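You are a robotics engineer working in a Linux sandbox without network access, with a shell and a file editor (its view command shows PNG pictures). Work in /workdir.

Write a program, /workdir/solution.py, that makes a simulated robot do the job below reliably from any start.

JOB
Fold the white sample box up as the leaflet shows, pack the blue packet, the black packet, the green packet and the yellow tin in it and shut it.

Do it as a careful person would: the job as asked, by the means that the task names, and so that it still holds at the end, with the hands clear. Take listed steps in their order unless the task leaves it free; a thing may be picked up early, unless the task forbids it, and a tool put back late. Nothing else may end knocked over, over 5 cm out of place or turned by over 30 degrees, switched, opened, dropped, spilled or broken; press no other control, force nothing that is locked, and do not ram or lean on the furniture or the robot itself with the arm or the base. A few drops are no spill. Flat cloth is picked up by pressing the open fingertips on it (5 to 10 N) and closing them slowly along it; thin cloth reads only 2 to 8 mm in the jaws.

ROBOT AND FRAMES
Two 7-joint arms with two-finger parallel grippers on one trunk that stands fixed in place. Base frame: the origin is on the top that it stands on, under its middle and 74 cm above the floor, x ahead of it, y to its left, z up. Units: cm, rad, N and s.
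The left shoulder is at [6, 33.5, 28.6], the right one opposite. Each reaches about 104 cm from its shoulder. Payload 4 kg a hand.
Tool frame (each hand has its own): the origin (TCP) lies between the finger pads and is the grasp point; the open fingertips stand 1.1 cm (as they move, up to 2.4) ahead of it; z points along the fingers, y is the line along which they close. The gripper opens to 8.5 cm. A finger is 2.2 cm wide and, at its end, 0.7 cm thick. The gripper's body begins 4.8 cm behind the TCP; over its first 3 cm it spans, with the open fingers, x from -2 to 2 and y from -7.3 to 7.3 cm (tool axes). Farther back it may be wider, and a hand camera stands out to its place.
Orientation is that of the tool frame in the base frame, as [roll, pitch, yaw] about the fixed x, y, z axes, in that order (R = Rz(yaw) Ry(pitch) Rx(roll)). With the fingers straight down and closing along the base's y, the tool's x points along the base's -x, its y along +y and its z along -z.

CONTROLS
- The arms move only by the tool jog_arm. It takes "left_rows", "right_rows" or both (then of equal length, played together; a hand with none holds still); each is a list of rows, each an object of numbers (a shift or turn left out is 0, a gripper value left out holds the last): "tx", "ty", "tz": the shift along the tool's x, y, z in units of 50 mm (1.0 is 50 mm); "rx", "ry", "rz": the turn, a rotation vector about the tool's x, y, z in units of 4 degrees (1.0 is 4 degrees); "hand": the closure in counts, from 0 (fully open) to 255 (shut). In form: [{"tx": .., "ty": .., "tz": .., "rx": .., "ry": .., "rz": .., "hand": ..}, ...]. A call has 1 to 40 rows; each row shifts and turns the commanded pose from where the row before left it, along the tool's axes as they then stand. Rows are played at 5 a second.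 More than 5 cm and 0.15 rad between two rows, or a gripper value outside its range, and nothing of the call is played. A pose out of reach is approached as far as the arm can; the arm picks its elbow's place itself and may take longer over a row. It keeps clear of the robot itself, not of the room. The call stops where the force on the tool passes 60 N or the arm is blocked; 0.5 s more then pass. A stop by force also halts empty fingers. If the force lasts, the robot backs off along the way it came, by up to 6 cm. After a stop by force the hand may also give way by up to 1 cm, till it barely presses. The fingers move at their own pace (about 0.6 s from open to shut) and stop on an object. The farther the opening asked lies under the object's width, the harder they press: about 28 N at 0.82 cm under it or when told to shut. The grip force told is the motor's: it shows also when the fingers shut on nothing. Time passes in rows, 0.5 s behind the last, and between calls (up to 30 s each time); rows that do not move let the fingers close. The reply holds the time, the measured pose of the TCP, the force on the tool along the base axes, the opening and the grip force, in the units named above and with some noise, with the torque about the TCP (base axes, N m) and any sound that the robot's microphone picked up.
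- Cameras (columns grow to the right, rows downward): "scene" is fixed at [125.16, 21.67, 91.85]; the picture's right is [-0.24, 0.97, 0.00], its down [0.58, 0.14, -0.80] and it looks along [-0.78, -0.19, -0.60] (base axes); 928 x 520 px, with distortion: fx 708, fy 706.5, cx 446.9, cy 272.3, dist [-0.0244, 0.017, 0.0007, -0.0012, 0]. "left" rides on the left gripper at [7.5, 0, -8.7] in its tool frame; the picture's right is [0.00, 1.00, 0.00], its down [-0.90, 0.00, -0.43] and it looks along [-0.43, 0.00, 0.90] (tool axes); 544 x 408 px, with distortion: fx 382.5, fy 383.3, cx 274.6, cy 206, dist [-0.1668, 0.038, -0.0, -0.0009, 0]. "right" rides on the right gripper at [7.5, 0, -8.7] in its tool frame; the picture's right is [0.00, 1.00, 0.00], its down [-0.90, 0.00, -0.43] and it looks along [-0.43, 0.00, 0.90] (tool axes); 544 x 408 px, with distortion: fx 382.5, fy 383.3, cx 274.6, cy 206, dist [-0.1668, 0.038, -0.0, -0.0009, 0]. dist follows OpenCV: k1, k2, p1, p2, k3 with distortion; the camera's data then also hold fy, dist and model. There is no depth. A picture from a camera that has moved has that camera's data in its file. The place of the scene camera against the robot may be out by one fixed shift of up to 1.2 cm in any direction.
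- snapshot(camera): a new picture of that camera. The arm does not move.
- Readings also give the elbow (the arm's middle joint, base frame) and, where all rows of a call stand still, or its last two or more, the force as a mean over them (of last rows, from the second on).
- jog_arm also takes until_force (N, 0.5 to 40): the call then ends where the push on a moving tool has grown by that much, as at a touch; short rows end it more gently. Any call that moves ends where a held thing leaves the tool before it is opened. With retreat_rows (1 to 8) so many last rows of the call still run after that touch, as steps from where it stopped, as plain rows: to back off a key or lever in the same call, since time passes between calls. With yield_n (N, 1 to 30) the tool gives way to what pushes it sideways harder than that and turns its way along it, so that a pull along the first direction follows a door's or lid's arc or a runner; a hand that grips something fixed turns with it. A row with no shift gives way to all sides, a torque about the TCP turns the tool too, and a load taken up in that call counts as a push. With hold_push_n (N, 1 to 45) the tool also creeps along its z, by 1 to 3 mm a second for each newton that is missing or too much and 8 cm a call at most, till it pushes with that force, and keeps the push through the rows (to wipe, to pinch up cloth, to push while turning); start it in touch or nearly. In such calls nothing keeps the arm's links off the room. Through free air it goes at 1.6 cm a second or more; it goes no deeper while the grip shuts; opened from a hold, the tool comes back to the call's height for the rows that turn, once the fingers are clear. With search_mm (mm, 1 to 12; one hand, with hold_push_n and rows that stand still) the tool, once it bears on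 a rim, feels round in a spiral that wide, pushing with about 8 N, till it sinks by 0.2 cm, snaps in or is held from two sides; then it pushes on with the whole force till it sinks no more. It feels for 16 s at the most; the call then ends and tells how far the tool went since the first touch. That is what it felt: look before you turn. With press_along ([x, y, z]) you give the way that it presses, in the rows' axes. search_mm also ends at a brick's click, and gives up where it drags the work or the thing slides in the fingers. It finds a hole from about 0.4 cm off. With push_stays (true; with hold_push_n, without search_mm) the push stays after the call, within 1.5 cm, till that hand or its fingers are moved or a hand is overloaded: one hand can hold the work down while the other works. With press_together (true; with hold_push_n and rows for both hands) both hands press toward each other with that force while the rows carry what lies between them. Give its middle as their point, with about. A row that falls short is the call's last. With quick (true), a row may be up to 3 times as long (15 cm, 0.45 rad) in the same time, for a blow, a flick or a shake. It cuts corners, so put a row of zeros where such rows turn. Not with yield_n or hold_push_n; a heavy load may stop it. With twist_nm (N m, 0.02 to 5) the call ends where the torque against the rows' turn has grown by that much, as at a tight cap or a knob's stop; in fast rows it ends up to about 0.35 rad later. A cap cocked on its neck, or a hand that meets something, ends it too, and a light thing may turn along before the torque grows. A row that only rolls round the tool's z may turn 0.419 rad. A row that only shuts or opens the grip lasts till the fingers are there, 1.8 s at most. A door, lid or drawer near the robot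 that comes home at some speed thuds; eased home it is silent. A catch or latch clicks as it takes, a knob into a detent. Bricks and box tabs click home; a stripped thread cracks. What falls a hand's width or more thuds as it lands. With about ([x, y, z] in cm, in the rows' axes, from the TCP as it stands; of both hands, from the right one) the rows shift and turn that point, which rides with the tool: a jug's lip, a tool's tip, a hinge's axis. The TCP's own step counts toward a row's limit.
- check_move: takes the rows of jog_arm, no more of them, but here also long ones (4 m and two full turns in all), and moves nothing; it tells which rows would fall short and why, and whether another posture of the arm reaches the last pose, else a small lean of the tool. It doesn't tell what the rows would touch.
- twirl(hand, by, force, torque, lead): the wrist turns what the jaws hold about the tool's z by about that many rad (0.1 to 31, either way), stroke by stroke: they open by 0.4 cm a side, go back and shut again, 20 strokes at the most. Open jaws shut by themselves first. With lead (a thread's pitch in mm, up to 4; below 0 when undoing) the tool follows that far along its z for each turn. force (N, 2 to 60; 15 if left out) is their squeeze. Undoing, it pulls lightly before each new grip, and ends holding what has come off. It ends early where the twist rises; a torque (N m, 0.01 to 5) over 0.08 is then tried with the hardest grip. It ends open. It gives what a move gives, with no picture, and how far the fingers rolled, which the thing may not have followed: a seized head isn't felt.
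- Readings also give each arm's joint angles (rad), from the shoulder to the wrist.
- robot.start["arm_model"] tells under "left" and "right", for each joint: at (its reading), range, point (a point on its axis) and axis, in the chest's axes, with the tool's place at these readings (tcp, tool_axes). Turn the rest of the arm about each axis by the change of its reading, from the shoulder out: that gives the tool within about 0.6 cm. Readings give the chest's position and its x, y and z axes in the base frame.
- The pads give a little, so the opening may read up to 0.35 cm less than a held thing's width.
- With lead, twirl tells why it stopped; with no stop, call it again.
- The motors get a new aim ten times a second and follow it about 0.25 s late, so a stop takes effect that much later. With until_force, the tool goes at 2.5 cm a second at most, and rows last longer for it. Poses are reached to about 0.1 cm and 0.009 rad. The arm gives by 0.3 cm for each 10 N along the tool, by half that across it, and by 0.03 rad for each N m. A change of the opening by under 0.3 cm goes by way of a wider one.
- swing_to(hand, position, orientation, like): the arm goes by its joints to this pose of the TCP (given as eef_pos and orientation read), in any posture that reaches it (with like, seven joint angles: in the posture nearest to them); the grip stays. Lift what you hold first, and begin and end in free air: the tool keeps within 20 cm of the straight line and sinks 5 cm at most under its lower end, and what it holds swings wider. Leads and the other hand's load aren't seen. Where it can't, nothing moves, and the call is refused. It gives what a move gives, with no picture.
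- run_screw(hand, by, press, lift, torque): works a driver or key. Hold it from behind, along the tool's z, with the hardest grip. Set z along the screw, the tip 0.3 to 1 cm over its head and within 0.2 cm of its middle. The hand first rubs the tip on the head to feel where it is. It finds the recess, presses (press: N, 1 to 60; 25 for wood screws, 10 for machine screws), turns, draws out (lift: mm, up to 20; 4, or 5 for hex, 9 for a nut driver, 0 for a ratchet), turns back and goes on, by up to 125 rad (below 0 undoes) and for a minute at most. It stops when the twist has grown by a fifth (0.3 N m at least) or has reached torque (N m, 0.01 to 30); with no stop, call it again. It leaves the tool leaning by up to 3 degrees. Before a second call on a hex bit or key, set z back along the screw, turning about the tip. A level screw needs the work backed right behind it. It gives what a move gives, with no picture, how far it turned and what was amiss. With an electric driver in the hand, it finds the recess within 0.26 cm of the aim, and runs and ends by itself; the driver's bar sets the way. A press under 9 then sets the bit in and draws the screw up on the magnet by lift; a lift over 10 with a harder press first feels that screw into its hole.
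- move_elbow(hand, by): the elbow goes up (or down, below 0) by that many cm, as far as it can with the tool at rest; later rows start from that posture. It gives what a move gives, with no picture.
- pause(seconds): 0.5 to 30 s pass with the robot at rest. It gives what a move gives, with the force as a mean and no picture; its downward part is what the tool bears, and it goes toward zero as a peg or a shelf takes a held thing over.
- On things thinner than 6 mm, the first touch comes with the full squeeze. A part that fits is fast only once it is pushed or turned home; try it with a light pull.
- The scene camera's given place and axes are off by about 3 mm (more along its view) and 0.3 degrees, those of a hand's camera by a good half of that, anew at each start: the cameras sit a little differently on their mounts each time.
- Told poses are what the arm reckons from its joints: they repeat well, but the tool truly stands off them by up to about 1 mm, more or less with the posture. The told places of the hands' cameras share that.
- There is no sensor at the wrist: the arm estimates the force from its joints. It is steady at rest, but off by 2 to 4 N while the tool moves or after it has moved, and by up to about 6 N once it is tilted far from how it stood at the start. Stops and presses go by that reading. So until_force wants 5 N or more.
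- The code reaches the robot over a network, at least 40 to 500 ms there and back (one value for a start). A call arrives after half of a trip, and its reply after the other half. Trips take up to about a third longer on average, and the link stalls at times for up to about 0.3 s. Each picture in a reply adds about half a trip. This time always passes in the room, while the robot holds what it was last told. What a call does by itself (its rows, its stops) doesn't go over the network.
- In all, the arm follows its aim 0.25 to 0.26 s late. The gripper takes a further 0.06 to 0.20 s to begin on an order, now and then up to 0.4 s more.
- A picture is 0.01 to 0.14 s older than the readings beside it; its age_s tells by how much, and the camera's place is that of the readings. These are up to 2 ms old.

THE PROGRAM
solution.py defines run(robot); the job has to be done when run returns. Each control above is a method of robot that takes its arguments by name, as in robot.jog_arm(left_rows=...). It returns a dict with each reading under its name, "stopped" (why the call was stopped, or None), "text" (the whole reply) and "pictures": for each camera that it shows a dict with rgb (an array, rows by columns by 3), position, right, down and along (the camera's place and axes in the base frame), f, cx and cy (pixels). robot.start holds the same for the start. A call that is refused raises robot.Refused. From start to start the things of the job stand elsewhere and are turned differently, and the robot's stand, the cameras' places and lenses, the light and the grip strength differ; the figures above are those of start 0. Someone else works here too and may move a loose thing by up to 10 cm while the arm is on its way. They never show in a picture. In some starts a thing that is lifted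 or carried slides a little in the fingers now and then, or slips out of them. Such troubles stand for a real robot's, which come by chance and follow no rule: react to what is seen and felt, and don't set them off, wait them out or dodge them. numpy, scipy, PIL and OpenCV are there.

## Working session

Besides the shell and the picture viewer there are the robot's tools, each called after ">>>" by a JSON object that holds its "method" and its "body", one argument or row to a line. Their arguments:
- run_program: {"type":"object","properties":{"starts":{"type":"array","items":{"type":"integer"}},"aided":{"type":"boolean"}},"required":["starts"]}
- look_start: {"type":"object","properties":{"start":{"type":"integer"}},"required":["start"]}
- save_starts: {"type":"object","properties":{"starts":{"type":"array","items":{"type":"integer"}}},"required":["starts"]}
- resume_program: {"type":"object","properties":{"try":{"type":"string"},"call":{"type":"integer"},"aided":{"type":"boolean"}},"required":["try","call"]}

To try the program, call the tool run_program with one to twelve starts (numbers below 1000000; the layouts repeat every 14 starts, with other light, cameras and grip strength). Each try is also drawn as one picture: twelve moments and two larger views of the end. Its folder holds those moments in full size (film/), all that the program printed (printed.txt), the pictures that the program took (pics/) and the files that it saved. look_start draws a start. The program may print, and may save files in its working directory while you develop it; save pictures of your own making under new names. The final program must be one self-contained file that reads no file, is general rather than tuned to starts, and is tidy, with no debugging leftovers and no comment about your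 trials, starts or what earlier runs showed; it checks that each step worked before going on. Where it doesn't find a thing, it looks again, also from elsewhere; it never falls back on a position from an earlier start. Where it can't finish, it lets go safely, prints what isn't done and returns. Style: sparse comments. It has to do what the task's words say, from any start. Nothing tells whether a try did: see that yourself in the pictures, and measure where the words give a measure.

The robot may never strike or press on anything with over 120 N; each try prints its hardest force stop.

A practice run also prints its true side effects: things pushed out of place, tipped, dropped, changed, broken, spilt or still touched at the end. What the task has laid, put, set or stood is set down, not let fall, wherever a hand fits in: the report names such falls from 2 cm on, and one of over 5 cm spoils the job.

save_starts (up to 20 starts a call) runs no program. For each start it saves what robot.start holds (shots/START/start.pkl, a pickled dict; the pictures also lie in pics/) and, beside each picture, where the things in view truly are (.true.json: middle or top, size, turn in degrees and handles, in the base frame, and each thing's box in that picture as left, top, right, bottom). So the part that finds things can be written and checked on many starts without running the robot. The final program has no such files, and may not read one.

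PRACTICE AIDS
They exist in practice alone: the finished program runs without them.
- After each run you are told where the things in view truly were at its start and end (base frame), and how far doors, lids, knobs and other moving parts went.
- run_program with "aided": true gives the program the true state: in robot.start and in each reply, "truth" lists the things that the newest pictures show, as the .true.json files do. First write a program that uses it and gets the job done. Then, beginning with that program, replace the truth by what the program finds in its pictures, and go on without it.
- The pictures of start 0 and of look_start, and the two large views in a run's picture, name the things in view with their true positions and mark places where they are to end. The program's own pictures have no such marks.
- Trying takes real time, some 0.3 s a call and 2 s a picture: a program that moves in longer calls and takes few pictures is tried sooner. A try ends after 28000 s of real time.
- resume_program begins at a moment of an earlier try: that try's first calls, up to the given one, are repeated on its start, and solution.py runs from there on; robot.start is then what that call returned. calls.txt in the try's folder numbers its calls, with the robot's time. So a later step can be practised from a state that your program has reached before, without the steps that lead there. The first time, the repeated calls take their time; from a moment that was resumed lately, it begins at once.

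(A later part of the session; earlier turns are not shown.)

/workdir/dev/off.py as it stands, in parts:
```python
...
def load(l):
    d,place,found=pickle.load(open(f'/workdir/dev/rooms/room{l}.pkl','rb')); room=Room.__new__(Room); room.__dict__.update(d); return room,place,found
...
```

>>> {"method": "run_program", "body": {
  "starts": [246,247,248,249,250,251,252,253,254,255],
  "aided": false
}}

```text
start 246: the program ran to its end; ended at 1377 s after 422 calls; force stops 0; side effects: none; picture: runs/087_start246/film.png
truly, at the start (base frame, cm): white sample box middle [23.9, 0.4, 0.2], turned 161.0 degrees; blue packet middle [46.9, 22.1, 1.0], turned -132.0 degrees; white sample box inside top [23.8, 0.2, 0.3], turned 161.0 degrees; black packet middle [39.3, 15.0, 0.9], turned 98.0 degrees; green packet middle [23.9, 27.3, 1.0], turned -176.0 degrees; yellow tin middle [41.2, 29.8, 0.9], turned 13.0 degrees; white sample box left side middle [34.5, -3.3, 0.2], turned to 0.0 degrees (shut 90.0, open 0.0); white sample box left front ear middle [37.8, 6.4, 0.2], turned to -0.0 degrees (shut 90.0, open 0.0); white sample box left back ear middle [31.1, -12.9, 0.2], turned to 0.0 degrees (shut 90.0, open 0.0); white sample box front wall middle [27.2, 10.1, 0.2], turned to -0.0 degrees (shut 90.0, open 0.0); white sample box wall top middle [28.1, 12.8, 0.2], turned to -0.0 degrees (shut 90.0, open 0.0); white sample box inner wall middle [29.1, 15.5, 0.2], turned to -0.0 degrees (shut 90.0, open 0.0); white sample box back wall middle [20.5, -9.3, 0.2], turned to -0.0 degrees (shut 90.0, open 0.0); white sample box left lid wing middle [26.9, -22.0, 0.2], turned to 0.0 degrees (shut 90.0, open 0.0); white sample box right side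 middle [13.3, 4.1, 0.2], turned to -0.0 degrees (shut 90.0, open 0.0); white sample box right front ear middle [16.6, 13.7, 0.2], turned to -0.0 degrees (shut 90.0, open 0.0)
truly, at the end (base frame, cm): white sample box middle [34.7, 13.3, 0.2], turned -60.0 degrees; white sample box left back ear middle [38.2, 22.0, 2.7], turned to 89.5 degrees (shut 90.0, open 0.0); white sample box left lid wing middle [31.0, 20.4, 3.3], turned to 95.6 degrees (shut 90.0, open 0.0); white sample box left side middle [30.4, 20.8, 2.7], turned to 89.2 degrees (shut 90.0, open 0.0); white sample box back wall middle [41.4, 17.2, 2.7], turned to 88.6 degrees (shut 90.0, open 0.0); white sample box lid middle [35.2, 13.6, 5.3], turned to 91.3 degrees (shut 90.0, open 0.0)
truly, parts that move: white sample box left side turns from 90 (shut) to 0 (open) degrees: 0 at the start, 0 to 146.9 on the way, 89.2 at the end; white sample box left front ear turns from 90 (shut) to 0 (open) degrees: -0 at the start, -28.1 to 151.5 on the way, 89.6 at the end; white sample box left back ear turns from 90 (shut) to 0 (open) degrees: 0 at the start, -28 to 154.4 on the way, 89.5 at the end; white sample box front wall turns from 90 (shut) to 0 (open) degrees: -0 at the start, -0.5 to 90.6 on the way, 89.5 at the end; white sample box wall top turns from 90 (shut) to 0 (open) degrees: -0 at the start, -1.1 to 84.3 on the way, 84 at the end; white sample box inner wall turns from 90 (shut) to 0 (open) degrees: -0 at the start, -0 to 121.2 on the way, 96.2 at the end; white sample box back wall turns from 90 (shut) to 0 (open) degrees: -0 at the start, -0.3 to 90.5 on the way, 88.6 at the end; white sample box left lid wing turns from 90 (shut) to 0 (open) degrees: 0 at the start, 0 to 168.1 on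 the way, 95.6 at the end
The box is folded, packed and shut.

start 247: the program ran to its end; ended at 1083 s after 408 calls; force stops 0; side effects: none; picture: runs/087_start247/film.png
truly, at the start (base frame, cm): white sample box middle [50.6, 11.6, 0.2], turned 160.0 degrees; blue packet middle [59.3, 45.4, 1.0], turned -92.0 degrees; white sample box inside top [50.6, 11.4, 0.3], turned 160.0 degrees; black packet middle [52.9, 36.4, 0.9], turned 36.0 degrees; green packet middle [32.2, 41.6, 1.0], turned -13.0 degrees; yellow tin middle [50.1, 53.6, 0.9], turned -165.0 degrees; leaflet middle [19.9, -4.7, 13.3], turned 92.0 degrees; white sample box right back ear middle [36.6, 5.8, 0.2], turned to 0.0 degrees (shut 90.0, open 0.0); white sample box right lid wing middle [34.3, -4.1, 0.2], turned to 0.0 degrees (shut 90.0, open 0.0); white sample box back wall middle [47.2, 2.0, 0.2], turned to -0.0 degrees (shut 90.0, open 0.0); white sample box lid middle [43.9, -7.2, 0.2], turned to -0.0 degrees (shut 90.0, open 0.0); white sample box right side middle [40.1, 15.4, 0.2], turned to -0.0 degrees (shut 90.0, open 0.0); white sample box lid flap middle [40.8, -15.9, 0.2], turned to 0.0 degrees (shut 90.0, open 0.0); white sample box left lid wing middle [53.4, -10.9, 0.2], turned to 0.0 degrees (shut 90.0, open 0.0); white sample box left back ear middle [57.7, -1.8, 0.2], turned to 0.0 degrees (shut 90.0, open 0.0); white sample box inner wall middle [56.0, 26.6, 0.2], turned to -0.0 degrees (shut 90.0, open 0.0)
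truly, at the end (base frame, cm): white sample box middle [51.1, 17.3, 0.2], turned -169.0 degrees; black nozzle holder middle [37.0, -43.0, 2.6], turned -90.0 degrees; white sample box wall top middle [49.6, 24.5, 5.3], turned to 84.7 degrees (shut 90.0, open 0.0); red suction cup middle [43.0, -34.0, 0.9], turned -90.0 degrees; green seal ring middle [49.0, -43.0, 1.5], turned -90.0 degrees; seal rest middle [49.0, -43.0, 0.8], turned 90.0 degrees; white sample box front wall middle [49.5, 24.9, 2.7], turned to 89.5 degrees (shut 90.0, open 0.0); white sample box lid flap middle [49.7, 23.8, 3.1], turned to 87.2 degrees (shut 90.0, open 0.0); white sample box inner wall middle [49.7, 24.2, 2.8], turned to 95.4 degrees (shut 90.0, open 0.0); white sample box left front ear middle [55.2, 25.7, 2.7], turned to 89.6 degrees (shut 90.0, open 0.0); white sample box lid middle [51.2, 16.7, 5.2], turned to 91.7 degrees (shut 90.0, open 0.0); white sample box right side middle [42.5, 15.6, 2.7], turned to 89.3 degrees (shut 90.0, open 0.0); grey end plate middle [41.0, -64.0, 1.8], turned 90.0 degrees; white sample box left lid wing middle [58.9, 18.6, 3.3], turned to 96.7 degrees (shut 90.0, open 0.0)
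truly, parts that move: white sample box right back ear turns from 90 (shut) to 0 (open) degrees: 0 at the start, -26.9 to 155.7 on the way, 89.5 at the end; white sample box right lid wing turns from 90 (shut) to 0 (open) degrees: 0 at the start, 0 to 167.1 on the way, 93.9 at the end; white sample box back wall turns from 90 (shut) to 0 (open) degrees: -0 at the start, -0.4 to 90.5 on the way, 88.6 at the end; white sample box lid turns from 90 (shut) to 0 (open) degrees: -0 at the start, -0.3 to 91.7 on the way, 91.7 at the end; white sample box right side turns from 90 (shut) to 0 (open) degrees: -0 at the start, -0 to 146 on the way, 89.3 at the end; white sample box lid flap turns from 90 (shut) to 0 (open) degrees: 0 at the start, 0 to 115.7 on the way, 87.2 at the end; white sample box left lid wing turns from 90 (shut) to 0 (open) degrees: 0 at the start, 0 to 171.9 on the way, 96.7 at the end; white sample box left back ear turns from 90 (shut) to 0 (open) degrees: 0 at the start, -26.5 to 152.9 on the way, 89.5 at the end
The box is folded, packed and shut.

start 248: the program ran to its end; ended at 1298 s after 442 calls; force stops 0; side effects: none; picture: runs/087_start248/film.png
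truly, at the start (base frame, cm): white sample box middle [12.2, -15.3, 0.2], turned 145.0 degrees; blue packet middle [39.7, 2.4, 1.0], turned 106.0 degrees; white sample box inside top [12.1, -15.4, 0.3], turned 145.0 degrees; black packet middle [4.0, 10.5, 0.9], turned -104.0 degrees; green packet middle [32.0, 9.2, 1.0], turned 93.0 degrees; yellow tin middle [26.0, 16.2, 0.9], turned 25.0 degrees; white sample box left front ear middle [27.2, -13.4, 0.2], turned to -0.0 degrees (shut 90.0, open 0.0); white sample box left side middle [21.3, -21.8, 0.2], turned to 0.0 degrees (shut 90.0, open 0.0); white sample box left back ear middle [15.4, -30.1, 0.2], turned to 0.0 degrees (shut 90.0, open 0.0)
truly, at the end (base frame, cm): white sample box middle [35.7, 8.1, 0.2], turned -7.0 degrees; white sample box back wall middle [36.6, 15.7, 2.7], turned to 88.9 degrees (shut 90.0, open 0.0)
truly, parts that move: white sample box left front ear turns from 90 (shut) to 0 (open) degrees: -0 at the start, -30.4 to 153.1 on the way, 89.6 at the end; white sample box left side turns from 90 (shut) to 0 (open) degrees: 0 at the start, 0 to 147.5 on the way, 89.3 at the end; white sample box left back ear turns from 90 (shut) to 0 (open) degrees: 0 at the start, -30.3 to 155.6 on the way, 89.5 at the end; white sample box inner wall turns from 90 (shut) to 0 (open) degrees: -0 at the start, -0 to 123 on the way, 96.1 at the end; white sample box front wall turns from 90 (shut) to 0 (open) degrees: -0 at the start, -0.1 to 90.8 on the way, 89.5 at the end; white sample box wall top turns from 90 (shut) to 0 (open) degrees: -0 at the start, -0.1 to 84.4 on the way, 84.1 at the end; white sample box back wall turns from 90 (shut) to 0 (open) degrees: -0 at the start, -0.4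 to 90.5 on the way, 88.9 at the end; white sample box right side turns from 90 (shut) to 0 (open) degrees: -0 at the start, -0 to 147.3 on the way, 89.3 at the end
The box is folded, packed and shut.

start 249: the program ran to its end; ended at 1319 s after 454 calls; force stops 0; side effects: none; picture: runs/087_start249/film.png
truly, at the start (base frame, cm): white sample box middle [19.9, -7.7, 0.2], turned -161.0 degrees; blue packet middle [28.6, 16.1, 1.0], turned 104.0 degrees; white sample box inside top [19.9, -7.9, 0.3], turned -161.0 degrees; black packet middle [27.9, 28.1, 0.9], turned -35.0 degrees; green packet middle [1.5, 24.2, 1.0], turned -175.0 degrees; yellow tin middle [17.9, 22.7, 0.9], turned 79.0 degrees; white sample box left side middle [30.5, -4.1, 0.2], turned to 0.0 degrees (shut 90.0, open 0.0); white sample box left front ear middle [27.2, 5.6, 0.2], turned to -0.0 degrees (shut 90.0, open 0.0); white sample box left back ear middle [33.8, -13.8, 0.2], turned to 0.0 degrees (shut 90.0, open 0.0); white sample box front wall middle [16.6, 2.0, 0.2], turned to -0.0 degrees (shut 90.0, open 0.0); white sample box back wall middle [23.2, -17.4, 0.2], turned to -0.0 degrees (shut 90.0, open 0.0); white sample box wall top middle [15.7, 4.7, 0.2], turned to -0.0 degrees (shut 90.0, open 0.0); white sample box left lid wing middle [36.0, -23.6, 0.2], turned to 0.0 degrees (shut 90.0, open 0.0); white sample box inner wall middle [14.8, 7.4, 0.2], turned to -0.0 degrees (shut 90.0, open 0.0); white sample box lid middle [26.3, -26.6, 0.2], turned to -0.0 degrees (shut 90.0, open 0.0)
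truly, at the end (base frame, cm): white sample box middle [27.1, -25.8, 0.2], turned -142.0 degrees; blue packet middle [28.5, -21.5, 1.3], turned -50.0 degrees; white sample box inside top [27.2, -26.0, 0.3], turned -142.0 degrees; black packet middle [26.7, -30.3, 1.2], turned -53.0 degrees; green packet middle [22.7, -25.0, 1.3], turned -53.0 degrees; yellow tin middle [31.9, -27.7, 1.2], turned -154.0 degrees; white sample box back wall middle [31.8, -31.9, 2.7], turned to 88.6 degrees (shut 90.0, open 0.0); white sample box left back ear middle [36.2, -28.1, 2.7], turned to 89.5 degrees (shut 90.0, open 0.0); white sample box lid middle [27.5, -26.3, 5.2], turned to 91.8 degrees (shut 90.0, open 0.0); white sample box right back ear middle [27.0, -35.2, 2.7], turned to 89.5 degrees (shut 90.0, open 0.0); white sample box left lid wing middle [33.7, -21.1, 3.3], turned to 93.7 degrees (shut 90.0, open 0.0); white sample box right lid wing middle [20.9, -31.0, 3.3], turned to 94.5 degrees (shut 90.0, open 0.0); white sample box left side middle [34.0, -20.5, 2.7], turned to 89.3 degrees (shut 90.0, open 0.0); white sample box right side middle [20.3, -31.1, 2.7], turned to 89.3 degrees (shut 90.0, open 0.0); white sample box wall top middle [22.6, -20.0, 5.3], turned to 83.9 degrees (shut 90.0, open 0.0); white sample box lid flap middle [23.1, -20.6, 3.0], turned to 87.1 degrees (shut 90.0, open 0.0)
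truly, parts that move: white sample box left side turns from 90 (shut) to 0 (open) degrees: 0 at the start, 0 to 148.3 on the way, 89.3 at the end; white sample box left front ear turns from 90 (shut) to 0 (open) degrees: -0 at the start, -33.8 to 154.7 on the way, 89.6 at the end; white sample box left back ear turns from 90 (shut) to 0 (open) degrees: 0 at the start, -33.7 to 153.4 on the way, 89.5 at the end; white sample box front wall turns from 90 (shut) to 0 (open) degrees: -0 at the start, -0.1 to 90.6 on the way, 89.5 at the end; white sample box back wall turns from 90 (shut) to 0 (open) degrees: -0 at the start, -0.6 to 90.5 on the way, 88.6 at the end; white sample box wall top turns from 90 (shut) to 0 (open) degrees: -0 at the start, -1.1 to 84.2 on the way, 83.9 at the end; white sample box left lid wing turns from 90 (shut) to 0 (open) degrees: 0 at the start, 0 to 166.7 on the way, 93.7 at the end; white sample box inner wall turns from 90 (shut) to 0 (open) degrees: -0 at the start, -0 to 121.2 on the way, 96.2 at the end
Setback: the yellow tin is not between the fingers
The box is folded, packed and shut.

start 250: the program ran to its end; ended at 1351 s after 486 calls; force stops 0; side effects: none; picture: runs/087_start250/film.png
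truly, at the start (base frame, cm): white sample box middle [10.7, -12.7, 0.2], turned 142.0 degrees; blue packet middle [33.4, -12.9, 1.0], turned -136.0 degrees; white sample box inside top [10.6, -12.8, 0.3], turned 142.0 degrees; black packet middle [12.2, 11.3, 0.9], turned -162.0 degrees; green packet middle [26.6, 7.0, 1.0], turned -69.0 degrees; yellow tin middle [35.1, -2.1, 0.9], turned 135.0 degrees; white sample box left front ear middle [25.9, -11.4, 0.2], turned to -0.0 degrees (shut 90.0, open 0.0); white sample box left side middle [19.6, -19.5, 0.2], turned to 0.0 degrees (shut 90.0, open 0.0); white sample box left back ear middle [13.3, -27.6, 0.2], turned to 0.0 degrees (shut 90.0, open 0.0); white sample box inner wall middle [20.5, -0.1, 0.2], turned to -0.0 degrees (shut 90.0, open 0.0); white sample box wall top middle [18.8, -2.3, 0.2], turned to -0.0 degrees (shut 90.0, open 0.0); white sample box front wall middle [17.0, -4.6, 0.2], turned to -0.0 degrees (shut 90.0, open 0.0)
truly, at the end (base frame, cm): white sample box middle [34.3, -8.2, 0.2], turned -118.0 degrees; blue packet middle [33.9, -4.3, 1.3], turned 152.0 degrees; white sample box inside top [34.4, -8.3, 0.3], turned -118.0 degrees; black packet middle [35.7, -12.9, 1.2], turned -30.0 degrees; green packet middle [30.0, -9.2, 1.3], turned -28.0 degrees; yellow tin middle [38.9, -7.8, 1.2], turned 106.0 degrees; white sample box right back ear middle [38.0, -16.8, 2.7], turned to 89.5 degrees (shut 90.0, open 0.0); white sample box right lid wing middle [30.7, -15.4, 3.3], turned to 95.1 degrees (shut 90.0, open 0.0); white sample box right side middle [30.2, -15.8, 2.7], turned to 89.2 degrees (shut 90.0, open 0.0)
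truly, parts that move: white sample box left front ear turns from 90 (shut) to 0 (open) degrees: -0 at the start, -26.9 to 156.7 on the way, 89.6 at the end; white sample box left side turns from 90 (shut) to 0 (open) degrees: 0 at the start, 0 to 146 on the way, 89.2 at the end; white sample box left back ear turns from 90 (shut) to 0 (open) degrees: 0 at the start, -26.9 to 152.3 on the way, 89.5 at the end; white sample box inner wall turns from 90 (shut) to 0 (open) degrees: -0 at the start, -0.1 to 121.1 on the way, 95.7 at the end; white sample box wall top turns from 90 (shut) to 0 (open) degrees: -0 at the start, -0.5 to 84.7 on the way, 84.3 at the end; white sample box front wall turns from 90 (shut) to 0 (open) degrees: -0 at the start, -0.1 to 90.6 on the way, 89.5 at the end; white sample box back wall turns from 90 (shut) to 0 (open) degrees: -0 at the start, -0.6 to 90.5 on the way, 88.8 at the end; white sample box lid turns from 90 (shut) to 0 (open) degrees: -0 at the start, -0.6 to 91.4 on the way, 91.4 at the end
The box is folded, packed and shut.

start 251: the program ran to its end; ended at 1030 s after 368 calls; force stops 0; side effects: none; picture: runs/087_start251/film.png
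truly, at the start (base frame, cm): white sample box middle [47.9, 13.3, 0.2], turned -173.0 degrees; blue packet middle [37.2, 46.2, 1.0], turned -60.0 degrees; white sample box inside top [48.0, 13.1, 0.3], turned -173.0 degrees; black packet middle [45.3, 37.4, 0.9], turned -130.0 degrees; green packet middle [55.3, 44.0, 1.0], turned 177.0 degrees; yellow tin middle [57.2, 52.9, 0.9], turned -38.0 degrees; white sample box right back ear middle [38.1, 1.8, 0.2], turned to 0.0 degrees (shut 90.0, open 0.0); leaflet middle [17.4, 0.6, 13.3], turned 92.0 degrees; white sample box right side middle [36.8, 11.9, 0.2], turned to -0.0 degrees (shut 90.0, open 0.0); white sample box right lid wing middle [40.3, -8.1, 0.2], turned to 0.0 degrees (shut 90.0, open 0.0); white sample box back wall middle [49.2, 3.1, 0.2], turned to -0.0 degrees (shut 90.0, open 0.0); white sample box lid middle [50.4, -6.5, 0.2], turned to -0.0 degrees (shut 90.0, open 0.0); white sample box right front ear middle [35.6, 22.1, 0.2], turned to -0.0 degrees (shut 90.0, open 0.0); white sample box front wall middle [46.7, 23.4, 0.2], turned to -0.0 degrees (shut 90.0, open 0.0); white sample box left back ear middle [60.3, 4.5, 0.2], turned to 0.0 degrees (shut 90.0, open 0.0); white sample box lid flap middle [51.5, -15.7, 0.2], turned to 0.0 degrees (shut 90.0, open 0.0)
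truly, at the end (base frame, cm): white sample box middle [55.6, 1.3, 0.2], turned 176.0 degrees; blue packet middle [59.1, 3.2, 1.3], turned 86.0 degrees; white sample box inside top [55.6, 1.1, 0.3], turned 176.0 degrees; black packet middle [52.1, -1.5, 1.2], turned 85.0 degrees; green packet middle [52.9, 4.8, 1.3], turned 86.0 degrees; yellow tin middle [58.0, -2.9, 1.2], turned -131.0 degrees; black nozzle holder middle [37.0, -43.0, 2.6], turned -90.0 degrees; red suction cup middle [43.0, -34.0, 0.9], turned -90.0 degrees; green seal ring middle [49.0, -43.0, 1.5], turned -90.0 degrees; seal rest middle [49.0, -43.0, 0.8], turned 90.0 degrees; grey end plate middle [41.0, -64.0, 1.8], turned 90.0 degrees
truly, parts that move: white sample box right back ear turns from 90 (shut) to 0 (open) degrees: 0 at the start, -27.9 to 152 on the way, 89.6 at the end; white sample box right side turns from 90 (shut) to 0 (open) degrees: -0 at the start, -0 to 146.9 on the way, 89.2 at the end; white sample box right lid wing turns from 90 (shut) to 0 (open) degrees: 0 at the start, 0 to 166.6 on the way, 93.6 at the end; white sample box back wall turns from 90 (shut) to 0 (open) degrees: -0 at the start, -0.2 to 90.5 on the way, 89.3 at the end; white sample box lid turns from 90 (shut) to 0 (open) degrees: -0 at the start, -0.5 to 90.9 on the way, 90.9 at the end; white sample box right front ear turns from 90 (shut) to 0 (open) degrees: -0 at the start, -27.9 to 152.8 on the way, 89.6 at the end; white sample box front wall turns from 90 (shut) to 0 (open) degrees: -0 at the start, -0.1 to 90.8 on the way, 89.5 at the end; white sample box left back ear turns from 90 (shut) to 0 (open) degrees: 0 at the start, -26 to 154.7 on the way, 89.6 at the end
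The box is folded, packed and shut.

start 252: the program ran to its end; ended at 1232 s after 424 calls; force stops 0; side effects: none; picture: runs/087_start252/film.png
truly, at the start (base frame, cm): white sample box middle [17.6, -13.6, 0.2], turned 115.0 degrees; blue packet middle [28.2, 15.9, 1.0], turned -103.0 degrees; white sample box inside top [17.4, -13.7, 0.3], turned 115.0 degrees; black packet middle [39.5, 23.5, 0.9], turned 2.0 degrees; green packet middle [36.0, 2.6, 1.0], turned 130.0 degrees; yellow tin middle [47.4, 7.4, 0.9], turned -61.0 degrees; white sample box left front ear middle [31.6, -19.5, 0.2], turned to -0.0 degrees (shut 90.0, open 0.0); white sample box inner wall middle [32.1, -6.9, 0.2], turned to -0.0 degrees (shut 90.0, open 0.0); white sample box wall top middle [29.5, -8.1, 0.2], turned to -0.0 degrees (shut 90.0, open 0.0); white sample box front wall middle [26.9, -9.3, 0.2], turned to -0.0 degrees (shut 90.0, open 0.0); white sample box left side middle [22.3, -23.8, 0.2], turned to 0.0 degrees (shut 90.0, open 0.0); white sample box right front ear middle [22.2, 0.9, 0.2], turned to -0.0 degrees (shut 90.0, open 0.0)
truly, at the end (base frame, cm): white sample box middle [45.8, 9.0, 0.2], turned 164.0 degrees; white sample box wall top middle [47.8, 16.1, 5.3], turned to 81.7 degrees (shut 90.0, open 0.0); white sample box front wall middle [47.9, 16.4, 2.7], turned to 89.6 degrees (shut 90.0, open 0.0); white sample box lid flap middle [47.6, 15.3, 3.1], turned to 86.8 degrees (shut 90.0, open 0.0); white sample box inner wall middle [47.7, 15.8, 2.8], turned to 98.6 degrees (shut 90.0, open 0.0)
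truly, parts that move: white sample box left front ear turns from 90 (shut) to 0 (open) degrees: -0 at the start, -27.3 to 153.4 on the way, 89.6 at the end; white sample box inner wall turns from 90 (shut) to 0 (open) degrees: -0 at the start, -0 to 121.9 on the way, 98.6 at the end; white sample box wall top turns from 90 (shut) to 0 (open) degrees: -0 at the start, -0.1 to 81.8 on the way, 81.7 at the end; white sample box front wall turns from 90 (shut) to 0 (open) degrees: -0 at the start, -0.1 to 90.7 on the way, 89.6 at the end; white sample box left side turns from 90 (shut) to 0 (open) degrees: 0 at the start, 0 to 146.1 on the way, 89.2 at the end; white sample box right front ear turns from 90 (shut) to 0 (open) degrees: -0 at the start, -27.9 to 155.7 on the way, 89.6 at the end; white sample box left back ear turns from 90 (shut) to 0 (open) degrees: 0 at the start, -27.2 to 154.3 on the way, 89.5 at the end; white sample box right side turns from 90 (shut) to 0 (open) degrees: -0 at the start, -0 to 146.8 on the way, 89.2 at the end
Setback: the green packet slipped out
Setback: the arms stopped on their way: stopped in row 26 (right hand): the held thing left the tool; the commanded pose is now the measured one
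The box is folded, packed and shut.

start 253: the program ran to its end; ended at 1409 s after 484 calls; force stops 0; side effects: none; picture: runs/087_start253/film.png
truly, at the start (base frame, cm): white sample box middle [17.0, -4.1, 0.2], turned -160.0 degrees; blue packet middle [24.3, 20.4, 1.0], turned 63.0 degrees; white sample box inside top [17.1, -4.2, 0.3], turned -160.0 degrees; black packet middle [17.2, 39.5, 0.9], turned 168.0 degrees; green packet middle [8.2, 20.2, 1.0], turned -164.0 degrees; yellow tin middle [17.1, 29.1, 0.9], turned 103.0 degrees; white sample box left side middle [27.5, -0.2, 0.2], turned to -0.0 degrees (shut 90.0, open 0.0); white sample box left back ear middle [31.1, -9.7, 0.2], turned to 0.0 degrees (shut 90.0, open 0.0); white sample box left front ear middle [23.9, 9.4, 0.2], turned to -0.0 degrees (shut 90.0, open 0.0); white sample box left lid wing middle [33.6, -19.5, 0.2], turned to -0.0 degrees (shut 90.0, open 0.0); white sample box back wall middle [20.6, -13.7, 0.2], turned to -0.0 degrees (shut 90.0, open 0.0); white sample box front wall middle [13.5, 5.5, 0.2], turned to -0.0 degrees (shut 90.0, open 0.0); white sample box wall top middle [12.4, 8.2, 0.2], turned to -0.0 degrees (shut 90.0, open 0.0); white sample box lid middle [24.0, -22.7, 0.2], turned to -0.0 degrees (shut 90.0, open 0.0); white sample box inner wall middle [11.4, 10.9, 0.2], turned to -0.0 degrees (shut 90.0, open 0.0); white sample box right side middle [6.5, -8.0, 0.2], turned to -0.0 degrees (shut 90.0, open 0.0)
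truly, at the end (base frame, cm): white sample box right lid wing middle [30.9, 37.2, 3.2], turned to 96.1 degrees (shut 90.0, open 0.0); white sample box right side middle [31.6, 37.0, 2.7], turned to 89.3 degrees (shut 90.0, open 0.0); white sample box lid middle [22.9, 36.3, 5.2], turned to 92.1 degrees (shut 90.0, open 0.0); white sample box right back ear middle [27.7, 43.8, 2.7], turned to 89.5 degrees (shut 90.0, open 0.0); white sample box wall top middle [24.1, 28.4, 5.3], turned to 85.2 degrees (shut 90.0, open 0.0); white sample box back wall middle [21.8, 43.3, 2.7], turned to 88.5 degrees (shut 90.0, open 0.0); white sample box lid flap middle [24.0, 29.1, 3.0], turned to 86.8 degrees (shut 90.0, open 0.0); white sample box inner wall middle [24.1, 28.7, 2.8], turned to 94.9 degrees (shut 90.0, open 0.0); white sample box front wall middle [24.2, 28.1, 2.7], turned to 89.5 degrees (shut 90.0, open 0.0); white sample box left side middle [14.4, 34.4, 2.7], turned to 89.3 degrees (shut 90.0, open 0.0)
truly, parts that move: white sample box left side turns from 90 (shut) to 0 (open) degrees: -0 at the start, -0 to 147.4 on the way, 89.3 at the end; white sample box left back ear turns from 90 (shut) to 0 (open) degrees: 0 at the start, -30.2 to 153.6 on the way, 89.5 at the end; white sample box left front ear turns from 90 (shut) to 0 (open) degrees: -0 at the start, -30.2 to 153.7 on the way, 89.6 at the end; white sample box left lid wing turns from 90 (shut) to 0 (open) degrees: -0 at the start, -0 to 170 on the way, 95.6 at the end; white sample box back wall turns from 90 (shut) to 0 (open) degrees: -0 at the start, -0.6 to 90.5 on the way, 88.5 at the end; white sample box front wall turns from 90 (shut) to 0 (open) degrees: -0 at the start, -0.2 to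 90.6 on the way, 89.5 at the end; white sample box wall top turns from 90 (shut) to 0 (open) degrees: -0 at the start, -0 to 85.6 on the way, 85.2 at the end; white sample box lid turns from 90 (shut) to 0 (open) degrees: -0 at the start, -1.3 to 92.1 on the way, 92.1 at the end
Setback: the blue packet is not between the fingers
The box is folded, packed and shut.

start 254: the program ran to its end; ended at 959 s after 364 calls; force stops 0; side effects: none; picture: runs/087_start254/film.png
truly, at the start (base frame, cm): white sample box middle [53.2, 14.3, 0.2], turned -175.0 degrees; blue packet middle [46.5, 48.9, 1.0], turned 28.0 degrees; white sample box inside top [53.2, 14.1, 0.3], turned -175.0 degrees; black packet middle [48.5, 38.6, 0.9], turned 121.0 degrees; green packet middle [58.2, 46.3, 1.0], turned 162.0 degrees; yellow tin middle [58.8, 56.2, 0.9], turned -67.0 degrees; leaflet middle [20.0, -5.5, 13.3], turned 94.0 degrees; white sample box right back ear middle [42.9, 3.2, 0.2], turned to 0.0 degrees (shut 90.0, open 0.0); white sample box right lid wing middle [44.7, -6.7, 0.2], turned to 0.0 degrees (shut 90.0, open 0.0); white sample box right side middle [42.0, 13.4, 0.2], turned to -0.0 degrees (shut 90.0, open 0.0); white sample box back wall middle [54.0, 4.1, 0.2], turned to -0.0 degrees (shut 90.0, open 0.0); white sample box lid middle [54.8, -5.6, 0.2], turned to -0.0 degrees (shut 90.0, open 0.0); white sample box inner wall middle [51.9, 30.2, 0.2], turned to -0.0 degrees (shut 90.0, open 0.0); white sample box right front ear middle [41.2, 23.6, 0.2], turned to -0.0 degrees (shut 90.0, open 0.0); white sample box wall top middle [52.1, 27.4, 0.2], turned to -0.0 degrees (shut 90.0, open 0.0); white sample box lid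 flap middle [55.6, -14.8, 0.2], turned to 0.0 degrees (shut 90.0, open 0.0)
truly, at the end (base frame, cm): black nozzle holder middle [37.0, -43.0, 2.6], turned -90.0 degrees; red suction cup middle [43.0, -34.0, 0.9], turned -90.0 degrees; green seal ring middle [49.0, -43.0, 1.5], turned -90.0 degrees; seal rest middle [49.0, -43.0, 0.8], turned 90.0 degrees; grey end plate middle [41.0, -64.0, 1.8], turned 90.0 degrees
truly, parts that move: white sample box right back ear turns from 90 (shut) to 0 (open) degrees: 0 at the start, -27.9 to 153.4 on the way, 89.6 at the end; white sample box right lid wing turns from 90 (shut) to 0 (open) degrees: 0 at the start, 0 to 164 on the way, 91.7 at the end; white sample box right side turns from 90 (shut) to 0 (open) degrees: -0 at the start, -0 to 146.8 on the way, 89.2 at the end; white sample box back wall turns from 90 (shut) to 0 (open) degrees: -0 at the start, -0.3 to 90.5 on the way, 89.6 at the end; white sample box lid turns from 90 (shut) to 0 (open) degrees: -0 at the start, -0.3 to 90.7 on the way, 90.7 at the end; white sample box inner wall turns from 90 (shut) to 0 (open) degrees: -0 at the start, -0 to 121.5 on the way, 94.7 at the end; white sample box right front ear turns from 90 (shut) to 0 (open) degrees: -0 at the start, -27.9 to 155 on the way, 89.6 at the end; white sample box wall top turns from 90 (shut) to 0 (open) degrees: -0 at the start, -0 to 88.1 on the way, 85.7 at the end
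The box is folded, packed and shut.

start 255: the program ran to its end; ended at 1014 s after 371 calls; force stops 0; side effects: none; picture: runs/087_start255/film.png
truly, at the start (base frame, cm): white sample box middle [52.5, 17.0, 0.2], turned 176.0 degrees; blue packet middle [46.6, 55.0, 1.0], turned 81.0 degrees; white sample box inside top [52.5, 16.9, 0.3], turned 176.0 degrees; black packet middle [49.0, 46.0, 0.9], turned 76.0 degrees; green packet middle [37.4, 41.7, 1.0], turned -86.0 degrees; yellow tin middle [57.4, 53.3, 0.9], turned 143.0 degrees; leaflet middle [18.8, 3.8, 13.3], turned 100.0 degrees; white sample box right back ear middle [40.6, 7.8, 0.2], turned to 0.0 degrees (shut 90.0, open 0.0); white sample box right lid wing middle [40.9, -2.4, 0.2], turned to 0.0 degrees (shut 90.0, open 0.0); white sample box right side middle [41.4, 17.9, 0.2], turned to -0.0 degrees (shut 90.0, open 0.0); white sample box back wall middle [51.8, 6.8, 0.2], turned to -0.0 degrees (shut 90.0, open 0.0); white sample box lid middle [51.0, -2.8, 0.2], turned to -0.0 degrees (shut 90.0, open 0.0); white sample box lid flap middle [50.3, -12.0, 0.2], turned to 0.0 degrees (shut 90.0, open 0.0); white sample box inner wall middle [53.8, 33.0, 0.2], turned to -0.0 degrees (shut 90.0, open 0.0); white sample box right front ear middle [42.2, 28.1, 0.2], turned to -0.0 degrees (shut 90.0, open 0.0); white sample box left lid wing middle [61.1, -3.9, 0.2], turned to 0.0 degrees (shut 90.0, open 0.0)
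truly, at the end (base frame, cm): white sample box middle [54.8, 3.0, 0.2], turned 176.0 degrees; black nozzle holder middle [37.0, -43.0, 2.6], turned -90.0 degrees; red suction cup middle [43.0, -34.0, 0.9], turned -90.0 degrees; green seal ring middle [49.0, -43.0, 1.5], turned -90.0 degrees; seal rest middle [49.0, -43.0, 0.8], turned 90.0 degrees; grey end plate middle [41.0, -64.0, 1.8], turned 90.0 degrees
truly, parts that move: white sample box right back ear turns from 90 (shut) to 0 (open) degrees: 0 at the start, -26.6 to 153.2 on the way, 89.5 at the end; white sample box right lid wing turns from 90 (shut) to 0 (open) degrees: 0 at the start, 0 to 166.5 on the way, 93.2 at the end; white sample box right side turns from 90 (shut) to 0 (open) degrees: -0 at the start, -0 to 145.9 on the way, 89.4 at the end; white sample box back wall turns from 90 (shut) to 0 (open) degrees: -0 at the start, -0.2 to 90.5 on the way, 88.5 at the end; white sample box lid turns from 90 (shut) to 0 (open) degrees: -0 at the start, -0.5 to 92.5 on the way, 92.5 at the end; white sample box lid flap turns from 90 (shut) to 0 (open) degrees: 0 at the start, 0 to 115.2 on the way, 86.2 at the end; white sample box inner wall turns from 90 (shut) to 0 (open) degrees: -0 at the start, -0 to 122 on the way, 94.8 at the end; white sample box right front ear turns from 90 (shut) to 0 (open) degrees: -0 at the start, -26.7 to 154.5 on the way, 89.6 at the end
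The box is folded, packed and shut.
```

```bash
cd /workdir/dev; ls ../runs/087_start246 ../runs/087_start246/film; cat > t6.py <<'E'
import cv2,numpy as np,os,json,sys
run,starts=sys.argv[1],range(int(sys.argv[2]),int(sys.argv[3]))
cells=[]
for s in starts:
    d=f'/workdir/runs/{run}_start{s}/pics/'; names=sorted(f for f in os.listdir(d) if f.endswith('png') and 'scene' not in f)
    def colours(im):
        h=cv2.cvtColor(im,cv2.COLOR_BGR2HSV).astype(int); blue=((h[...,0]>95)&(h[...,0]<125)&(h[...,1]>90)&(h[...,2]>60)).sum(); yel=((h[...,0]>15)&(h[...,0]<32)&(h[...,1]>150)&(h[...,2]>120)).sum(); return min(blue,yel)
    full=next(n for n in names[::-1] if colours(cv2.imread(d+n))>500 and json.load(open(d+n[:-3]+'json'))['position'][2]>33)
    pair=np.hstack([cv2.resize(cv2.imread(d+n),None,fx=.72,fy=.72) for n in (full,names[-1])]); cv2.putText(pair,str(s),(5,28),0,1,(0,0,255),2); cells.append(pair)
cells+=[0*cells[0]]*(len(cells)%2)
cv2.imwrite('v.png',np.vstack([np.hstack(cells[i:i+2]) for i in range(0,len(cells),2)]))
E
python3 t6.py 087 246 256
```

```text
../runs/087_start246:
calls.txt
film
film.png
pics
printed.txt
solution.py

../runs/087_start246/film:
00_0s.png
01_24s.png
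02_91s.png
03_125s.png
04_183s.png
05_289s.png
06_443s.png
07_554s.png
08_778s.png
09_963s.png
10_1246s.png
11_1377s.png
```

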